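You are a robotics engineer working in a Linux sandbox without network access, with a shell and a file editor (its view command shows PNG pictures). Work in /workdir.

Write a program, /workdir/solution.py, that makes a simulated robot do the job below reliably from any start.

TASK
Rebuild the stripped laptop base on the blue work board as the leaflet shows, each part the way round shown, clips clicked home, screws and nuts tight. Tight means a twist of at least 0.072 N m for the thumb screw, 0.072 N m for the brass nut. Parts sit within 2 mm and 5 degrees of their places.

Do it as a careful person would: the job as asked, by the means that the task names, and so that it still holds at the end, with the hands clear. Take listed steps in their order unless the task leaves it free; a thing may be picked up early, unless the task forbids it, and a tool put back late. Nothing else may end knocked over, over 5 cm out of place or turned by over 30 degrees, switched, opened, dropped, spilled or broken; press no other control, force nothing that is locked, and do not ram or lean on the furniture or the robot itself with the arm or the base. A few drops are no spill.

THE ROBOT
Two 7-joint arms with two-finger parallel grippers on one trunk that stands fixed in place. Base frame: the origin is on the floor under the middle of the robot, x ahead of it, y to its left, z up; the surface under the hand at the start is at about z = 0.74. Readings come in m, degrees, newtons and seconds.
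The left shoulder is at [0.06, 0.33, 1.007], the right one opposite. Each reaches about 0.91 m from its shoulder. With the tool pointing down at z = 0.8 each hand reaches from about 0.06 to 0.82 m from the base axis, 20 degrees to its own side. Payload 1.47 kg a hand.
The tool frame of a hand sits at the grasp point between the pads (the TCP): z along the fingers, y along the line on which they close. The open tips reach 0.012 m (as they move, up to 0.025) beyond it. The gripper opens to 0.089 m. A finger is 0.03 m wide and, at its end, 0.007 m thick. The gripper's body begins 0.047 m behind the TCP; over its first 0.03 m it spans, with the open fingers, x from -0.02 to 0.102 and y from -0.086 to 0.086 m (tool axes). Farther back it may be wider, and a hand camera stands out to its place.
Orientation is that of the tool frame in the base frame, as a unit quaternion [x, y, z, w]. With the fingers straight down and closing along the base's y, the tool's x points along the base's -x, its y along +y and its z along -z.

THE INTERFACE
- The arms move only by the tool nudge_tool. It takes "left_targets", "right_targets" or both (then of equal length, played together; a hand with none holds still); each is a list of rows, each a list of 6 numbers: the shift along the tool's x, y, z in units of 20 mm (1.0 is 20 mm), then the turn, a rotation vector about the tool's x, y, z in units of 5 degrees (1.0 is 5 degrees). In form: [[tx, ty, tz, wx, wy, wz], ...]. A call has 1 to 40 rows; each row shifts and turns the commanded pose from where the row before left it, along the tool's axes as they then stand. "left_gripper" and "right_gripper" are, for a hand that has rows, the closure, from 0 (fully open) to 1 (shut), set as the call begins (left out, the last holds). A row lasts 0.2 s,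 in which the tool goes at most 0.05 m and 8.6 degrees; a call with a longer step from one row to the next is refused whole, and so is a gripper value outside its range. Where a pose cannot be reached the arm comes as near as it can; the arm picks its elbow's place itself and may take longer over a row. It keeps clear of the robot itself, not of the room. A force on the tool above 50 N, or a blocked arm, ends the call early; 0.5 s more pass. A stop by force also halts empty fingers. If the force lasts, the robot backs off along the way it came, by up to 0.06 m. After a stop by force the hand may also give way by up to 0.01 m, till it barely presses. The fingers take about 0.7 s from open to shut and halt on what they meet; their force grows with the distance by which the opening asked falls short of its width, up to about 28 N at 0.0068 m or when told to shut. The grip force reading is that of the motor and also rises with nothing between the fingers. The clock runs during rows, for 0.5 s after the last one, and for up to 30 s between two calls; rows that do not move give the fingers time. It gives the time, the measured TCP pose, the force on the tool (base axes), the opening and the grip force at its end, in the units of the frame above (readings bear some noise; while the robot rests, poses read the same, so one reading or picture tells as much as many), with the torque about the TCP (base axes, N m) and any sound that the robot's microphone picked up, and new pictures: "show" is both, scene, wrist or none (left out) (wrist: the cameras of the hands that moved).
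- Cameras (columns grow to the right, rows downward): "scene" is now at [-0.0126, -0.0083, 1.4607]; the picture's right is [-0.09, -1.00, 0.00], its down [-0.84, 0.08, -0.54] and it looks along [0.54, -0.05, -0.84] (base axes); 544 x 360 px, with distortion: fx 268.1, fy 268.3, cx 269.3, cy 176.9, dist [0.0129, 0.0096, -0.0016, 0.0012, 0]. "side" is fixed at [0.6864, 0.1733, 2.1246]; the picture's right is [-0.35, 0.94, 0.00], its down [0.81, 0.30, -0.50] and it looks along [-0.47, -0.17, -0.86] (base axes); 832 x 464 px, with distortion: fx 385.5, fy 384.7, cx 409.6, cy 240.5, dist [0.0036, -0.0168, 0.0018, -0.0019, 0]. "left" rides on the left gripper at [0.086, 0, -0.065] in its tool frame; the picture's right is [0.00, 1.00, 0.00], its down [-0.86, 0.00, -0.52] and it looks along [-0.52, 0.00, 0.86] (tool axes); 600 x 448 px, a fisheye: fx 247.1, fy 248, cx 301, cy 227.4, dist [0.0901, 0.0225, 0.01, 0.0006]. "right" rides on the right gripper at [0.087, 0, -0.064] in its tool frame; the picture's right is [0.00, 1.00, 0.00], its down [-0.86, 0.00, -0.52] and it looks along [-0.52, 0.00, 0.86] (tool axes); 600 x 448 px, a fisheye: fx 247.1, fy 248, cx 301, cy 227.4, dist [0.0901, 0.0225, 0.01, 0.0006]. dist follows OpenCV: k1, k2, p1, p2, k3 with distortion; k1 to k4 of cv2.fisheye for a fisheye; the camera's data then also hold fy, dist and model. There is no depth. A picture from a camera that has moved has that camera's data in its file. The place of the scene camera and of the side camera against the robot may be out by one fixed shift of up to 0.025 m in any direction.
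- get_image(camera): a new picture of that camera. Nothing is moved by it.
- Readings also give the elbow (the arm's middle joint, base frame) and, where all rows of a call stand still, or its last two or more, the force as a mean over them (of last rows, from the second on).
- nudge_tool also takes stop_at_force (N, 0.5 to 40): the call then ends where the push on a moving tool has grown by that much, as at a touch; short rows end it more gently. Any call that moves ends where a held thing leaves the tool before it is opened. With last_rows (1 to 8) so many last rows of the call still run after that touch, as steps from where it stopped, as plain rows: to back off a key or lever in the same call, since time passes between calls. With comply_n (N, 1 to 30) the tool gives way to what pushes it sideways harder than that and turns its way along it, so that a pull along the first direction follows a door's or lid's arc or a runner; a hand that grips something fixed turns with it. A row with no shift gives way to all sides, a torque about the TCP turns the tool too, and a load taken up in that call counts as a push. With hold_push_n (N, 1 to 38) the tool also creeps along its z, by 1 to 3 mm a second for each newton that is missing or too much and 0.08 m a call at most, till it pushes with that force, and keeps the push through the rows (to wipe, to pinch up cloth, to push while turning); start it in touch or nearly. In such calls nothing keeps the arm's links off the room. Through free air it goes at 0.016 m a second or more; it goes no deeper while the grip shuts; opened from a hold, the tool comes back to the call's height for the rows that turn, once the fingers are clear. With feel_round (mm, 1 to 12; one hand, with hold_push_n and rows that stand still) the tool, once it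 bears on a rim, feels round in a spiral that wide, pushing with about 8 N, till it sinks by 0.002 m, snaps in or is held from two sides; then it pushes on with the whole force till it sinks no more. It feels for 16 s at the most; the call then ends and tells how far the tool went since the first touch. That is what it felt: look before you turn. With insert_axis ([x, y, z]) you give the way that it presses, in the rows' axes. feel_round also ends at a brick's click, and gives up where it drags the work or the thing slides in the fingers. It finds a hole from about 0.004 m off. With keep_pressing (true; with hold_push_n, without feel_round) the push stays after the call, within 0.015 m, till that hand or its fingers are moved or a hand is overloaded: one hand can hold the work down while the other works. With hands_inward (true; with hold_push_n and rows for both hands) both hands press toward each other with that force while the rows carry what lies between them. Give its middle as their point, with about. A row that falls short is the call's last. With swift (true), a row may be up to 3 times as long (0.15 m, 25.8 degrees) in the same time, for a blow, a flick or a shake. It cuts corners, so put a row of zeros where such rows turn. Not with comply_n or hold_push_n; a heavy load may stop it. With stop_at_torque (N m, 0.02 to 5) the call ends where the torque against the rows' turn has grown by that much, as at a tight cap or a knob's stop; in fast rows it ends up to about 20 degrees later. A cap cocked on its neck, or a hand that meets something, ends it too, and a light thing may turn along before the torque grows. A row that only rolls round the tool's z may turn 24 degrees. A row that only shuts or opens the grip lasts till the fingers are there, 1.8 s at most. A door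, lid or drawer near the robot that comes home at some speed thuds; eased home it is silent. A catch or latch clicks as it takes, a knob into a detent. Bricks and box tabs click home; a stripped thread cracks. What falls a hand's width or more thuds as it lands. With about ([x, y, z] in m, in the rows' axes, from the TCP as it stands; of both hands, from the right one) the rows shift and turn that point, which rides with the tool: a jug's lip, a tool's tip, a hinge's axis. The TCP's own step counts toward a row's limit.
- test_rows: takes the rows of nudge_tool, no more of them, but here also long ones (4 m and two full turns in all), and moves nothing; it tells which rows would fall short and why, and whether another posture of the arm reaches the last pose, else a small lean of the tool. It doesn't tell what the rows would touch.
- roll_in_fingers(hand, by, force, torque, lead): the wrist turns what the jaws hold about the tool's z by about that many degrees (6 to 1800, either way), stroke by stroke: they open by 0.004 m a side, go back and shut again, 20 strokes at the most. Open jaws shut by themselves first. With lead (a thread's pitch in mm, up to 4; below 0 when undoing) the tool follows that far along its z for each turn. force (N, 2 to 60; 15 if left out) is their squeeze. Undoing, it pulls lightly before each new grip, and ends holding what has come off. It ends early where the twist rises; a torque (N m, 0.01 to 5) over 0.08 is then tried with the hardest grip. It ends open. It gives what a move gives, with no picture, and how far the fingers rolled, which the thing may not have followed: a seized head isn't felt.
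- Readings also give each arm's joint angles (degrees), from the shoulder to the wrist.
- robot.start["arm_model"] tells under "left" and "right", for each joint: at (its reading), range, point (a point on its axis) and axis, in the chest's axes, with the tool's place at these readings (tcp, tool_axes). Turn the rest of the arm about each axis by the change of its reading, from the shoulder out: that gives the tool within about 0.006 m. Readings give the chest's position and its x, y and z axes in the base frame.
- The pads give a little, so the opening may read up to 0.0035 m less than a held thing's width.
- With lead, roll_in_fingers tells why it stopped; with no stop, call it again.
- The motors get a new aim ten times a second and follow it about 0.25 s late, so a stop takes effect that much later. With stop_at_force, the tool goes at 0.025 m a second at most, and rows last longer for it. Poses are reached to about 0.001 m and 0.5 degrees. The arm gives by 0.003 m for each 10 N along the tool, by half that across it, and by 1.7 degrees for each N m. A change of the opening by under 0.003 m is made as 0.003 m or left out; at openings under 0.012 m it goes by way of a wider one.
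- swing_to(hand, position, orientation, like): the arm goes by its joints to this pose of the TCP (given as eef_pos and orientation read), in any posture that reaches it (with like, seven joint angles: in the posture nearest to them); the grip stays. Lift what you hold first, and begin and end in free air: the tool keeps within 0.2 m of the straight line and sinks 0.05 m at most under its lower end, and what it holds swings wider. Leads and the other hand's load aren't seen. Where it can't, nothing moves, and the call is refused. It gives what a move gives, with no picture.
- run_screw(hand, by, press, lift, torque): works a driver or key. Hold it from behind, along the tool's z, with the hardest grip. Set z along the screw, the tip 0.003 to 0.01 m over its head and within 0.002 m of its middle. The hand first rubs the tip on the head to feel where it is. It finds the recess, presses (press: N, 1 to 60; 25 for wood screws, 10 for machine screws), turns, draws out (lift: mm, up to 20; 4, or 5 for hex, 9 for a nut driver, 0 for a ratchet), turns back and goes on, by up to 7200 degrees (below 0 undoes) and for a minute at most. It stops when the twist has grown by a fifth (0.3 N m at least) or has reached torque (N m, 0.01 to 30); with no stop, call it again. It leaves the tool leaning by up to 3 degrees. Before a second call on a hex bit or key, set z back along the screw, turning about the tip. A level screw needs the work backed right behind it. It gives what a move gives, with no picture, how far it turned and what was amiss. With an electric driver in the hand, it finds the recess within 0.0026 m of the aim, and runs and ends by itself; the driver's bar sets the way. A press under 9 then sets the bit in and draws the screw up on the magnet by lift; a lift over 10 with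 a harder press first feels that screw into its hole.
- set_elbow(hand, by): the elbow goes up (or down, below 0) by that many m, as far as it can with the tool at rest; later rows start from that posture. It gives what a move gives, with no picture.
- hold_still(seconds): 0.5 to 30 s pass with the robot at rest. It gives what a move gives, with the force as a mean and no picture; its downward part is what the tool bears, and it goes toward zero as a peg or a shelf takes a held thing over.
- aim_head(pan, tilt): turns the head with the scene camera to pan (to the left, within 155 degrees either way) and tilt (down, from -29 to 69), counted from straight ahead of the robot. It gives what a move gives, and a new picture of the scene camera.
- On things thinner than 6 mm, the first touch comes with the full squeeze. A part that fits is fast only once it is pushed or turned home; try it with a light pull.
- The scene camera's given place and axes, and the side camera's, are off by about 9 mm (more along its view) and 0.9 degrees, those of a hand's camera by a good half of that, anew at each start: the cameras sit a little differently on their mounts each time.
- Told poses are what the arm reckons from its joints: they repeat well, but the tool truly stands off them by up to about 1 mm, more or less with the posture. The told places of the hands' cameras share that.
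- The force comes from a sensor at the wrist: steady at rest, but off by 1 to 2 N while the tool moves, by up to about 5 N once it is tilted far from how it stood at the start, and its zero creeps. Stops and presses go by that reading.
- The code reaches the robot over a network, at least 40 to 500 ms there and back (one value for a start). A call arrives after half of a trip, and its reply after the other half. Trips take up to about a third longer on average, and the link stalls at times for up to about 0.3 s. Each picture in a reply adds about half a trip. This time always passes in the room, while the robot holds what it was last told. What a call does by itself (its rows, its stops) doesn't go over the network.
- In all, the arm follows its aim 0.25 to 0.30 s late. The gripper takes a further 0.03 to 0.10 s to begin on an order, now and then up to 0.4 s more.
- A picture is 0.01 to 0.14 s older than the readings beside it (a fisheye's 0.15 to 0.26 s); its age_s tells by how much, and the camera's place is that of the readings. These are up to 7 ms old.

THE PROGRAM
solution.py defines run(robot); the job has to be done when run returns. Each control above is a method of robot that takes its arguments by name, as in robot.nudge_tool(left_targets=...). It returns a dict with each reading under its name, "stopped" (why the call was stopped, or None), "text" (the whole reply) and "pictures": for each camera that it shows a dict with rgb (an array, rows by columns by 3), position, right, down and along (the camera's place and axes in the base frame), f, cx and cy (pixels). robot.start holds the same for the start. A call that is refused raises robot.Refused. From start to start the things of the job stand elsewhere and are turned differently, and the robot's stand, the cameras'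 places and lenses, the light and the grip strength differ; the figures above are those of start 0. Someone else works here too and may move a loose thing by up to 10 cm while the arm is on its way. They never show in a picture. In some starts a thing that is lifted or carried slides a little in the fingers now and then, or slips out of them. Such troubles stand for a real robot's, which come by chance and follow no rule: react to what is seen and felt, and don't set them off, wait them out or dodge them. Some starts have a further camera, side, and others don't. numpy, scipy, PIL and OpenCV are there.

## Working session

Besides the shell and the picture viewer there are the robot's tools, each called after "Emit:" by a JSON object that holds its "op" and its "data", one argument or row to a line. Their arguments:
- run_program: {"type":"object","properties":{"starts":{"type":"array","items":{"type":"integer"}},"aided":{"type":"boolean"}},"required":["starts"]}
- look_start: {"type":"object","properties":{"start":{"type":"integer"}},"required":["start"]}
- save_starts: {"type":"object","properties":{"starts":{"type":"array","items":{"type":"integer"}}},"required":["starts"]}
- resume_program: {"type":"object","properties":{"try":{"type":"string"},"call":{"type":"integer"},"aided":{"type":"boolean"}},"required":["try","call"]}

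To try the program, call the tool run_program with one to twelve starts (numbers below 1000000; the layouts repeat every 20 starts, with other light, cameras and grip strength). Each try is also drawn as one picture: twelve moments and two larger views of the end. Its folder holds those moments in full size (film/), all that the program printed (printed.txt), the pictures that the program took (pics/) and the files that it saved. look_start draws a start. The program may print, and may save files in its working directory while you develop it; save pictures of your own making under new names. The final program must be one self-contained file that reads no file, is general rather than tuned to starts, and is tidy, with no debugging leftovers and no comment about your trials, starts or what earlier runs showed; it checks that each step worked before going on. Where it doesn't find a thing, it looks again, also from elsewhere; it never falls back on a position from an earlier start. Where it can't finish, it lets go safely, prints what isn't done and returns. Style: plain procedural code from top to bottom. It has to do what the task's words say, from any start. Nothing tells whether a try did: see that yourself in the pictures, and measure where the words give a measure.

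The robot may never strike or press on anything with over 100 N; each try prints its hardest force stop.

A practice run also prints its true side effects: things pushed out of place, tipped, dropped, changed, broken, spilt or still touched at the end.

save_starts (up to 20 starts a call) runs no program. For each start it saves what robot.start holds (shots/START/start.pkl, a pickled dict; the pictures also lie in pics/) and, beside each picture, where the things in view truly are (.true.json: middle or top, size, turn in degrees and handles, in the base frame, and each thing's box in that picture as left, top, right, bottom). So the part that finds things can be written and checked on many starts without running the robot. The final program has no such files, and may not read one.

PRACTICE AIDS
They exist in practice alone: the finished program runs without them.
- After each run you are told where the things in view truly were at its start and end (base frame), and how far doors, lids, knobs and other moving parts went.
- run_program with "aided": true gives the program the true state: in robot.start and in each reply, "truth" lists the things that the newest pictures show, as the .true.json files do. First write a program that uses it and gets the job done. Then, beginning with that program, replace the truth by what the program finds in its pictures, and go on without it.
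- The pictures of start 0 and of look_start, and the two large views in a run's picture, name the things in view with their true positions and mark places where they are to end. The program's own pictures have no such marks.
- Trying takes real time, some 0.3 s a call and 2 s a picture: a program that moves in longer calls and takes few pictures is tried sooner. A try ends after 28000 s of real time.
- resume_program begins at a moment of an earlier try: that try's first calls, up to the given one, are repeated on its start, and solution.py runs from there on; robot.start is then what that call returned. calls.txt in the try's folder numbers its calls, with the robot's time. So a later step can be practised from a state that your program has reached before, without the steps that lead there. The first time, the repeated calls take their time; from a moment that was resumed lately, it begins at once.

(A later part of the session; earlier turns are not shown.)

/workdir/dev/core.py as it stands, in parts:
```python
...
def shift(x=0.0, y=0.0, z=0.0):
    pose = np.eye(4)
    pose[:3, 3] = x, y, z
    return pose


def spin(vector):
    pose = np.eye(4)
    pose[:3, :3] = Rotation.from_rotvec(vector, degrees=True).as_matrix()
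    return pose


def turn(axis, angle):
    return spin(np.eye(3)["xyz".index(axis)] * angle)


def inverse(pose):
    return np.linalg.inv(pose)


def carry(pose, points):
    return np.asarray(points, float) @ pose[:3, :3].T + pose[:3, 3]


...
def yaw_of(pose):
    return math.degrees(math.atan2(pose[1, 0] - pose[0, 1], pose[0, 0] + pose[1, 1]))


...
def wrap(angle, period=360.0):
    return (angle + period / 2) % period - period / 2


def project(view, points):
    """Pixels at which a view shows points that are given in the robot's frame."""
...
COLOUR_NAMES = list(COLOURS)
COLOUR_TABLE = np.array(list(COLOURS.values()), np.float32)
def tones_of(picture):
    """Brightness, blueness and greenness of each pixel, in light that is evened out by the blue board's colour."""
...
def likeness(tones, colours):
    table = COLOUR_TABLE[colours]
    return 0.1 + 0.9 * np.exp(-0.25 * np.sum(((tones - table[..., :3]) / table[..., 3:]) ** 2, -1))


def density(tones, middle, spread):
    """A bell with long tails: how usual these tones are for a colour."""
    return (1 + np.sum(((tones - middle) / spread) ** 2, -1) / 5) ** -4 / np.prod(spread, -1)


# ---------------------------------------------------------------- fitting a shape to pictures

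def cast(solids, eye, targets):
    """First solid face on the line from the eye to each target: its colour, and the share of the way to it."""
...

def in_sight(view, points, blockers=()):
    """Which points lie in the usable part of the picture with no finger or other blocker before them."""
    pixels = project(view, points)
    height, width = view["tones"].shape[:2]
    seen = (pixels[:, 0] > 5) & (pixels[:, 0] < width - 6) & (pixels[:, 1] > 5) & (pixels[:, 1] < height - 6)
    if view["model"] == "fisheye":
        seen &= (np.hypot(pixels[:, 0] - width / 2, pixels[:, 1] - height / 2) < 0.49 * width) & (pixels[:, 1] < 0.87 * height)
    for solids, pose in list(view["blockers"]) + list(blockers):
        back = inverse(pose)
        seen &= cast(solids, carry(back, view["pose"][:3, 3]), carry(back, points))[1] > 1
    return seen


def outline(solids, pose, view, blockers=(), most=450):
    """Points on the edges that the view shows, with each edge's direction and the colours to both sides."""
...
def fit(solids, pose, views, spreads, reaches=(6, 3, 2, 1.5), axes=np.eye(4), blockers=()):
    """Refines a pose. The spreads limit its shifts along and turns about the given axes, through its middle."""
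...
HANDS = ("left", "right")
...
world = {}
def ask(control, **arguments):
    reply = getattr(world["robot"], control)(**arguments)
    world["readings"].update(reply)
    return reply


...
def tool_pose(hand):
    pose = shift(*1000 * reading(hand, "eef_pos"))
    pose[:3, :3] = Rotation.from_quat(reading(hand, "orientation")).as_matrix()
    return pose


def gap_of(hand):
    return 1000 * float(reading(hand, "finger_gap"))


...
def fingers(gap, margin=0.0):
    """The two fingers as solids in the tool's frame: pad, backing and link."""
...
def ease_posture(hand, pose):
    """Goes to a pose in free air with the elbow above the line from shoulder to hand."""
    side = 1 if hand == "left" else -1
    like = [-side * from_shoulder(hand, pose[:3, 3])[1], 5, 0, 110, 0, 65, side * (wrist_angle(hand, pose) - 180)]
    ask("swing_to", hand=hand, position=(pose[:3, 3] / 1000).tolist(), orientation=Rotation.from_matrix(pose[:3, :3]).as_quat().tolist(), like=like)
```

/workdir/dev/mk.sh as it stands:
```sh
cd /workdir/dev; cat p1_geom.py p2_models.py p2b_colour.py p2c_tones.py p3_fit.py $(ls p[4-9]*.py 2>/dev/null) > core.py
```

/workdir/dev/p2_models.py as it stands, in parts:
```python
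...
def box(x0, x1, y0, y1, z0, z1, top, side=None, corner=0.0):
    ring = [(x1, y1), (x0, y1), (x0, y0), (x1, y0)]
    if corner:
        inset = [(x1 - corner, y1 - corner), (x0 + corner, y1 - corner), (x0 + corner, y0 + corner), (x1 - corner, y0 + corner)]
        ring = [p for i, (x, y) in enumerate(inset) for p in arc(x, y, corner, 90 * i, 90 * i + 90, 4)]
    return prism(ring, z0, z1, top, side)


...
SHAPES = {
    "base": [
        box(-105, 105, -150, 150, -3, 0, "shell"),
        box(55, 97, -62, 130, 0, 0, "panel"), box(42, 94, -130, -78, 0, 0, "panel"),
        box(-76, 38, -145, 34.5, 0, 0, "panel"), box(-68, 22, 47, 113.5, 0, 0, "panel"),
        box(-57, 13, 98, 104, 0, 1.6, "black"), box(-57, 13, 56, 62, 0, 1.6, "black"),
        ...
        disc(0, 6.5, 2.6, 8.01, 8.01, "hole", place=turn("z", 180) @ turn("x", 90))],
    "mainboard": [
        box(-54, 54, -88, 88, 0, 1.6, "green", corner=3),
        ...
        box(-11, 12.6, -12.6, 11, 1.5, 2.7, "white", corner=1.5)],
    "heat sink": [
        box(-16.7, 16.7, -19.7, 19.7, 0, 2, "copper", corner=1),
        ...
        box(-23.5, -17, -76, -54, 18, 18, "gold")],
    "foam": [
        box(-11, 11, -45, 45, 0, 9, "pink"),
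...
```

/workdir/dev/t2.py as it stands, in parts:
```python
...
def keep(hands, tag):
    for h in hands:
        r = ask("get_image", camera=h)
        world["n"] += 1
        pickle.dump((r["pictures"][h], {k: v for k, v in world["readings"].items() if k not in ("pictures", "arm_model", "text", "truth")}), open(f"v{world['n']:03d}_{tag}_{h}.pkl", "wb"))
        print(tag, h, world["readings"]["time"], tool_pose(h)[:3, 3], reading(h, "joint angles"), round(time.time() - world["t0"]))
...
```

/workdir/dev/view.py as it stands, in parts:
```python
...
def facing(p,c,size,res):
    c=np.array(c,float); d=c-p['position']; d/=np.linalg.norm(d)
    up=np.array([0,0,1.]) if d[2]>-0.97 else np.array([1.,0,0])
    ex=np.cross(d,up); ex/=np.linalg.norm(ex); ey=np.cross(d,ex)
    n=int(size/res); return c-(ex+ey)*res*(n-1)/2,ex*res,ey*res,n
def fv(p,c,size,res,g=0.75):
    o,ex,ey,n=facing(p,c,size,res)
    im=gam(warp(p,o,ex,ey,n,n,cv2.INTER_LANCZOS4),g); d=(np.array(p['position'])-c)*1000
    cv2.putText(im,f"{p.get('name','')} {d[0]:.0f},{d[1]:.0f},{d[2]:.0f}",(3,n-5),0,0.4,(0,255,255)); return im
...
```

```bash
cd /workdir/dev; python3 - <<'E'
s=open('p2_models.py').read()
s=s.replace('''    "foam": [''','''    "sticker": [box(-6.5, 6.5, -45, 45, 0, 0.1, "cream")],
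    "foam": [''')
s+='''# The ways in which a thing can lie, if there are more than one.
LIES = {
    "speaker": [np.eye(4), turn("y", 90), turn("y", 180)],
    "jack": [np.eye(4), turn("y", 90), turn("y", -90), turn("x", 90), turn("x", -90), turn("y", 180)],
    "nut": [np.eye(4), turn("y", 90)],
    "screw": [turn("y", 90), turn("y", 180)],
    "heat sink": [np.eye(4), spin([-4, -9, 0])],
}


def corners_of(solids, pose=np.eye(4)):
    return carry(pose, np.concatenate([solid["corners"] for solid in solids]))


def middle_of(name, pose):
    return carry(pose, SHAPES[name][0]["middle"])


'''
open('p2_models.py','w').write(s)
s=open('p2b_colour.py').read()
import re
s=re.sub(r'"table": \(.*\),','"table": (-0.22, 0.10, 0.02, 0.20, 0.06, 0.02),',s)
s=re.sub(r'"hole": \(.*\),','"hole": (-0.80, 0.10, 0.00, 0.55, 0.70, 0.18),',s)
open('p2b_colour.py','w').write(s)
E
cat > p5_look.py <<'E'
# ---------------------------------------------------------------- looking for things

def lines_of_sight(view):
    """The direction in which each pixel looks, in the camera's axes."""
    angles = np.radians(np.arange(0, 88 if view["model"] == "fisheye" else 60, 0.25))
    ahead = np.c_[np.sin(angles), 0 * angles, np.cos(angles)]
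    radii = (project({**view, "pose": np.eye(4)}, ahead)[:, 0] - view["cx"]) / view["f"]
    rows, columns = np.indices(view["picture"].shape[:2])
    x, y = (columns - view["cx"]) / view["f"], (rows - view["cy"]) / view["fy"]
    radius = np.hypot(x, y) + 1e-9
    angle = np.interp(radius, radii, angles)
    return np.dstack([x / radius * np.sin(angle), y / radius * np.sin(angle), np.cos(angle)]).astype(np.float32)


def colour_density(tones, colours):
    table = COLOUR_TABLE[colours]
    return density(tones, table[..., :3], table[..., 3:])


def ground_density(tones):
    """How usual each pixel's tones are for bare board or table, going by the pixels round it."""
    coarse = cv2.medianBlur(np.clip(tones[::4, ::4] * 64 + 128.5, 0, 255).astype(np.uint8), 13)
    local = (cv2.resize(coarse, tones.shape[1::-1], interpolation=cv2.INTER_NEAREST).astype(np.float32) - 128) / 64
    grounds = [COLOUR_NAMES.index(c) for c in ("board", "table")]
    bare = np.clip(2.5 * np.maximum(*[likeness(local, c) for c in grounds]) - 0.5, 0, 1)
    lit = density(tones, local, np.float32([0.08, 0.05, 0.03]))
    shaded = density(tones, local - np.float32([0.2, 0, 0]), np.float32([0.16, 0.06, 0.03]))
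    return bare * (0.7 * lit + 0.2 * shaded) + (0.42 - 0.4 * bare) * sum(colour_density(tones, c) for c in grounds) + 1.0


def make_view(camera, picture):
    told = shift(*1000 * np.array(picture["position"]))
    told[:3, :3] = np.array([picture["right"], picture["down"], picture["along"]]).T
    view = {key: picture[key] for key in ("f", "fy", "cx", "cy", "dist", "model")}
    view.update(camera=camera, told=told, pose=told @ world["mounts"].get(camera, np.eye(4)), blockers=[],
                picture=picture["rgb"].astype(np.float32))
    view["tones"] = tones_of(view["picture"])
    if camera in HANDS:
        view["tool"] = tool_pose(camera)
        view["blockers"] = [(fingers(gap_of(camera), 0.6), view["tool"])]
    if camera not in world["rays"]:
        world["rays"][camera] = lines_of_sight(view)
    return view


def look(camera):
    return make_view(camera, ask("get_image", camera=camera)["pictures"][camera])


def covered(solids, pose, view, step=1):
    """The rows and columns of the pixels that a shape covers, and its colours there."""
    height, width = view["tones"].shape[:2]
    pixels = project(view, corners_of(solids, pose))
    margin = 2 + 0.1 * np.ptp(pixels, axis=0).max()
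    low, high = np.maximum(pixels.min(0) - margin, 0).astype(int), np.minimum(pixels.max(0) + margin, [width, height]).astype(int)
    rows, columns = (grid.ravel() for grid in np.mgrid[low[1]:max(high[1], low[1]):step, low[0]:max(high[0], low[0]):step])
    camera = inverse(pose) @ view["pose"]
    colours, shares = cast(solids, camera[:3, 3], carry(camera, world["rays"][view["camera"]][rows, columns]))
    hit = np.isfinite(shares)
    return rows[hit], columns[hit], colours[hit]


def usual_of(view):
    """For each pixel, how well it is explained without a further thing; 0 where the view shows nothing of use."""
    if "usual" not in view:
        view["usual"] = ground_density(view["tones"])
        rays = world["rays"][view["camera"]][::4, ::4]
        seen = in_sight(view, carry(view["pose"], 400 * rays.reshape(-1, 3))).reshape(rays.shape[:2])
        view["usual"] *= cv2.resize(seen.astype(np.uint8), view["usual"].shape[::-1], interpolation=cv2.INTER_NEAREST)
    return view["usual"]


def explain(name, pose, views):
    """Marks a known thing in the views, so that it is not taken for another."""
    for view in views:
        usual = usual_of(view)
        rows, columns, colours = covered(SHAPES[name], pose, view, 2 if name in ("base", "mainboard") else 1)
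        for colour in np.unique(colours):
            mask = np.zeros(usual.shape, np.uint8)
            mask[rows[colours == colour], columns[colours == colour]] = 1
            mask = (cv2.dilate(mask, np.ones((5, 5))) > 0) & (usual > 0)
            usual[mask] = np.maximum(usual[mask], 2 * colour_density(view["tones"][mask], colour) + 30)


def evidence(view, rows, columns, colours):
    """How much better these pixels suit the given colours than what is expected there anyway."""
    usual = usual_of(view)[rows, columns]
    return np.clip(np.log((colour_density(view["tones"][rows, columns], colours) + 0.3) / (usual + 1e-3)), -3, 3) * (usual > 0)


def pixels_at(view, points):
    height, width = view["tones"].shape[:2]
    pixels = np.rint(project(view, points)).astype(int)
    return np.clip(pixels[..., 1], 0, height - 1), np.clip(pixels[..., 0], 0, width - 1)


def stencil(name, lie):
    """A lying thing seen from above: points with their colours and weights. Those round its rim weigh against it."""
    solids = SHAPES[name]
    corners = corners_of(solids, lie)
    lie = shift(*-middle_of(name, lie)[:2], -corners[:, 2].min()) @ lie
    low, high = corners_of(solids, lie).min(0), corners_of(solids, lie).max(0)
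    step = math.sqrt(np.prod(high[:2] - low[:2]) / {"heat sink": 500, "base": 400}.get(name, 40 + 1.2 * max(high - low)))
    x, y = np.meshgrid(*[np.arange(-2.5 * step, h - l + 3 * step, step) + l for l, h in zip(low[:2], high[:2])])
    floor, eye = np.c_[x.ravel(), y.ravel(), 0 * x.ravel()], np.array([0, 0, 5000.0])
    colours, shares = cast(solids, carry(inverse(lie), eye), carry(inverse(lie), floor))
    inside = np.isfinite(shares)
    away = cv2.distanceTransform((~inside).reshape(x.shape).astype(np.uint8), cv2.DIST_L2, 3).ravel()
    rim = (away > 1.5) & (away < 2.5) if step < 3 else (away > 0) & (away < 1.5)
    floor[:, 2] = np.where(inside, 5000 * (1 - shares), high[2] / 2)
    counts = np.bincount(colours[inside])
    weights = counts[colours[inside]] ** -0.4
    return {"lie": lie, "points": np.r_[floor[inside], floor[rim]], "size": np.sort(high[:2] - low[:2]),
            "colours": np.r_[colours[inside], np.full(rim.sum(), counts.argmax())],
            "weights": np.r_[weights / weights.sum(), np.full(rim.sum(), -1 / rim.sum())]}


def rate_places(pattern, places, view, level):
    """How well a stencil suits a view at each place, given as x, y and yaw."""
    cos, sin = np.cos(np.radians(places[:, 2:])), np.sin(np.radians(places[:, 2:]))
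    x, y, z = pattern["points"].T
    points = np.stack([places[:, :1] + cos * x - sin * y, places[:, 1:2] + sin * x + cos * y, level + z + 0 * cos], -1)
    marks = evidence(view, *pixels_at(view, points), pattern["colours"])
    return np.where(pattern["weights"] < 0, np.maximum(marks, 0), marks) @ pattern["weights"]


def view_costs(views, points):
    """For each view and point, a figure that is low where the point is seen from near and from above."""
    costs = []
    for view in views:
        lines = view["pose"][:3, 3] - points
        seen = usual_of(view)[pixels_at(view, points)] > 0
        for dx, dy in ((15, 15), (15, -15), (-15, 15), (-15, -15)):
            seen = seen * (1 - 0.2 * (usual_of(view)[pixels_at(view, points + [dx, dy, 0])] == 0))
        costs.append(np.sum(lines ** 2, 1) / np.maximum(lines[:, 2], 1) / (seen + 1e-6))
    return np.array(costs)


def candidates(name, views, centre, extent, level, count):
    """The likeliest rough poses of a thing that lies at about this level, within an extent of the centre."""
    found = []
    for lie in LIES.get(name, [np.eye(4)]):
        pattern = stencil(name, lie)
        step = min(max(2.5, pattern["size"][0] / 5), 6 if name == "heat sink" else 30)
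        yaw_step = min(30, math.degrees(2.2 * step / pattern["size"][1]))
        x, y = np.meshgrid(*[np.arange(-e, e + step / 2, step) + c for c, e in zip(centre, extent)])
        points = np.c_[x.ravel(), y.ravel(), np.full(x.size, level + 5)]
        costs = view_costs(views, points)
        for number, view in enumerate(views):
            mine = points[(costs.argmin(0) == number) & (costs.min(0) < 1e4)]
            spots = mine[:, None] + np.array([(u, v, 0) for u in (-1, 0, 1) for v in (-1, 0, 1)]) * step * 1.2
            marks = np.max([evidence(view, *pixels_at(view, spots), c) for c in set(pattern["colours"])], 0)
            mine = mine[np.mean(marks > 0.7, 1) > 0.4]
            places = np.array([(*point[:2], yaw) for point in mine for yaw in np.arange(0, 360, yaw_step)]).reshape(-1, 3)
            if len(places):
                ratings = np.concatenate([rate_places(pattern, places[i:i + 2000], view, level) for i in range(0, len(places), 2000)])
                found += [(ratings[i], places[i], pattern, view, np.array([step, step, yaw_step])) for i in np.argsort(-ratings)[:300]]
    chosen = []
    for rating, place, pattern, view, steps in sorted(found, key=lambda item: -item[0]):
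        near = [c for c in chosen if math.dist(c[0][:2], place[:2]) < 3 * steps[0]]
        if len(near) < 4 and not any(c[1] is pattern and abs(wrap(c[0][2] - place[2])) < 50 for c in near):
            chosen.append((place, pattern, view, steps))
        if len(chosen) == count or rating < 0:
            break
    poses = []
    for place, pattern, view, steps in chosen:
        while steps[0] > 1:
            steps = steps / 2
            trials = place + steps * (np.indices((5, 5, 5)).reshape(3, -1).T - 2)
            place = trials[rate_places(pattern, trials, view, level).argmax()]
        poses.append(shift(*place[:2], level) @ turn("z", place[2]) @ pattern["lie"])
    return poses


def best_views(name, pose, views, count):
    costs = view_costs(views, middle_of(name, pose)[None])[:, 0]
    return [views[i] for i in np.argsort(costs)[:count] if costs[i] < 2.2 * costs.min()]


def suitability(name, pose, views):
    """How well the colours of the views suit a thing at this pose."""
    marks = []
    for view in views:
        rows, columns, colours = covered(SHAPES[name], pose, view, 3 if name in ("base", "mainboard") else 1)
        seen = usual_of(view)[rows, columns] > 0
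        marks.append(evidence(view, rows[seen], columns[seen], colours[seen]))
    marks = np.concatenate(marks)
    return float(marks.mean()) if len(marks) > 30 else -3.0


def find(name, views, centre, extent, level, count=6):
    """Sightings of a thing, the best first, each with its pose and a rating."""
    sightings = []
    for pose in candidates(name, views, centre, extent, level, count):
        near = best_views(name, pose, views, 3)
        eye = near[0]["pose"][:3, 3] - middle_of(name, pose)
        lifts = [shift(*eye * rise / eye[2]) @ pose for rise in (0, -8, -4, 4, 8, 14)[:6 if len(near) > 1 else 1]]
        pose = max(lifts, key=lambda lifted: suitability(name, lifted, near))
        pose, agreement = fit(SHAPES[name], pose, near, [3, 3, 3 if len(near) > 1 else 1, 3, 3, 5], (4, 2.5, 1.5))
        sightings.append({"name": name, "pose": pose, "rating": suitability(name, pose, near) + 4 * agreement})
    return sorted(sightings, key=lambda sighting: -sighting["rating"])


E
cat > data.py <<'E'
import sys,glob,pickle,time,json,re; sys.path.insert(0,'/workdir/dev')
import core
from core import *
import view as V
np.set_printoptions(precision=2,suppress=True,linewidth=170)
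O={0:(0,0),1:(-50,100),11:(-50,100),2:(100,50),3:(100,200),4:(-50,150),5:(50,150),8:(50,150),12:(50,150),6:(0,200),18:(0,200),7:(100,150),9:(50,50),10:(100,100),15:(100,100),17:(100,100),13:(-50,0),14:(50,100),16:(100,0),19:(0,50)}
def true_base(s): return shift(490+O[s%20][0],-80+O[s%20][1],751)
def begin(start):
    world.clear(); world.update(readings=dict(start),mounts={},rays={})
def load(run,pat='v*.pkl'):
    out=[]
    for f in sorted(glob.glob(f'/workdir/runs/{run}/{pat}')):
        p,r=pickle.load(open(f,'rb')); world['readings'].update(r); n=f.split('/')[-1][:-4]
        v=make_view(n.split('_')[-1],p); v['name']=n; v['rgb']=p['rgb']; out.append(v)
    return out
def overlay(view,items,c,size,N=300,g=0.75):
    p=dict(view,rgb=view['picture'].astype(np.uint8),position=view['pose'][:3,3]/1000,right=view['pose'][:3,0],down=view['pose'][:3,1],along=view['pose'][:3,2])
    c=np.array(c)/1000; size/=1000
    im=V.fv(p,c,size,size/N,g); o,ex,ey,n=V.facing(p,c,size,size/N); d=c-p['position']; d/=np.linalg.norm(d)
    for solids,pose in items:
        pts=carry(pose,outline(solids,pose,view)[0])/1000
        r=pts-p['position']; q=p['position']+r*((c-p['position'])@d/(r@d))[:,None]-o
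        for u,v in zip(q@ex/(ex@ex),q@ey/(ey@ey)):
            if 0<=u<n-1 and 0<=v<n-1: im[int(v+.5),int(u+.5)]=(255,0,255)
    return im
E
sh mk.sh; cat > /tmp/m.py <<'E'
import sys; sys.path.insert(0,'/workdir/dev')
from data import *
for s in range(20):
    st=pickle.load(open(f'/workdir/shots/{s}/start.pkl','rb')); begin(st); out=[]
    for c in ('scene','left','right'):
        t=time.time(); v=make_view(c,st['pictures'][c])
        F=find('base',[v],(500,0),(250,400),745,3)
        out.append('%s %s %.0f r%.2f %.1fs'%(c,(F[0]['pose'][:3,3]-true_base(s)[:3,3]).round(0),yaw_of(F[0]['pose']),F[0]['rating'],time.time()-t) if F else '-')
    print(s,*out,sep=' | ')
E
python3 /tmp/m.py
```

```text
0 | scene [-2. -6. -3.] -0 r4.45 0.4s | left [ 3. -2. -2.] 0 r4.76 0.3s | right [-16.   3.  -2.] 0 r4.71 0.3s
1 | scene [-4. -8. -2.] -0 r4.33 0.4s | left [-3. -3. -1.] -0 r4.84 0.3s | right [ 2. -1. -4.] 0 r5.02 0.4s
2 | scene [31. 25. -2.] -1 r4.13 0.3s | left [ 4. -2. -2.] 0 r4.52 0.4s | right [10.  5. -2.] 1 r4.35 0.4s
3 | scene [45. 19. -3.] 1 r3.93 0.3s | left [-7. -0. -3.] -0 r4.61 0.4s | right [13.  1. -2.] -0 r4.32 0.5s
4 | scene [13. -4. -2.] -1 r4.46 0.3s | left [-3.  2. -3.] 0 r4.97 0.4s | right [-8.  1. -0.] 1 r4.78 0.4s
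5 | scene [27.  2. -2.] -0 r4.35 0.3s | left [-1.  1. -1.] -1 r4.41 0.4s | right [-7. -9. -5.] 0 r4.67 0.4s
6 | scene [ 6. -5. -3.] 0 r4.98 0.4s | left [ 6. -7. -2.] -1 r3.71 0.4s | right [-0.  6. -0.] -0 r4.00 0.3s
7 | scene [-1. -7. -3.] 1 r4.44 0.4s | left [-397. -259.   -3.] -24 r0.28 0.9s | right [-1.  0. -3.] 0 r4.64 0.5s
8 | scene [43. 12. -2.] 1 r4.45 0.5s | left [-5. -8. -2.] -0 r4.07 0.5s | right [-5.  2. -2.] -0 r4.69 0.5s
9 | scene [16. 21. -3.] 1 r4.90 0.4s | left [ 1. -0. -1.] -0 r4.31 0.5s | right [ 5.  9. -2.] 0 r4.55 0.5s
10 | scene [39. 13. -3.] 0 r4.02 0.3s | left [ 3.  2. -2.] -0 r3.60 0.5s | right [ 1.  4. -4.] -0 r4.84 0.5s
11 | scene [25. -6. -3.] 0 r4.67 0.3s | left [-1. -6. -0.] 0 r3.82 0.4s | right [ 9. 11. -2.] 0 r4.22 0.5s
12 | scene [ 1. -4. -2.] -1 r4.08 0.4s | left [ 0. -5. -3.] -0 r3.91 0.3s | right [ 4.  6. -1.] -0 r4.31 0.4s
13 | scene [15.  6. -2.] -2 r4.33 0.4s | left [ 3. -2. -2.] -0 r4.87 0.4s | right [ 2.  4. -0.] 0 r4.18 0.5s
14 | scene [29. 13. -2.] 0 r3.80 0.3s | left [ 0. -1. -1.] -1 r4.49 0.5s | right [ 2.  1. -1.] -0 r4.40 0.4s
15 | scene [52.  3. -2.] -0 r3.18 0.3s | left [ 6. -5. -3.] 0 r4.06 0.5s | right [-6. -2. -1.] -0 r4.70 0.4s
16 | scene [24. -3. -2.] -0 r4.08 0.3s | left [ 4.  2. -1.] -0 r3.73 0.5s | right [-1.  9. -2.] 0 r4.47 0.5s
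17 | scene [10. -4. -2.] -1 r4.39 0.4s | left [-3.  1. -3.] -0 r4.47 0.6s | right [-6. -1. -4.] 0 r4.81 0.4s
18 | scene [20. 28. -2.] 1 r4.37 0.4s | left [ 9.  4. -2.] -1 r4.44 0.4s | right [-9. -5. -4.] -0 r4.17 0.4s
19 | scene [19.  4. -3.] 0 r4.30 0.4s | left [-2. -2. -3.] -0 r4.88 0.4s | right [-6.  9. -1.] -1 r4.18 0.4s
```

```bash
cd /workdir; ls dev runs; wc -l dev/*.py
```

```text
dev:
ba.py
ba_left.pkl
ba_right.pkl
base.py
cal_005_start0.pkl
cal_006_start0.pkl
col0.pkl
colstat.py
core.py
data.py
mfit.py
mk.sh
mot.py
p1_geom.py
p2_models.py
p2b_colour.py
p2c_tones.py
p3_fit.py
p4_robot.py
p5_look.py
t1.py
t2.py
t2h.py
view.py

runs:
002_start3
003_start0
004_start0
005_start0
006_start0
007_start0
008_start0
008_start2
008_start3
008_start4
008_start5
008_start9
    93 dev/ba.py
    78 dev/base.py
    49 dev/colstat.py
   793 dev/core.py
    25 dev/data.py
    63 dev/mfit.py
    44 dev/mot.py
    79 dev/p1_geom.py
   181 dev/p2_models.py
    31 dev/p2b_colour.py
    31 dev/p2c_tones.py
   149 dev/p3_fit.py
   119 dev/p4_robot.py
   203 dev/p5_look.py
    40 dev/t1.py
    32 dev/t2.py
     3 dev/t2h.py
    59 dev/view.py
  2072 total
```

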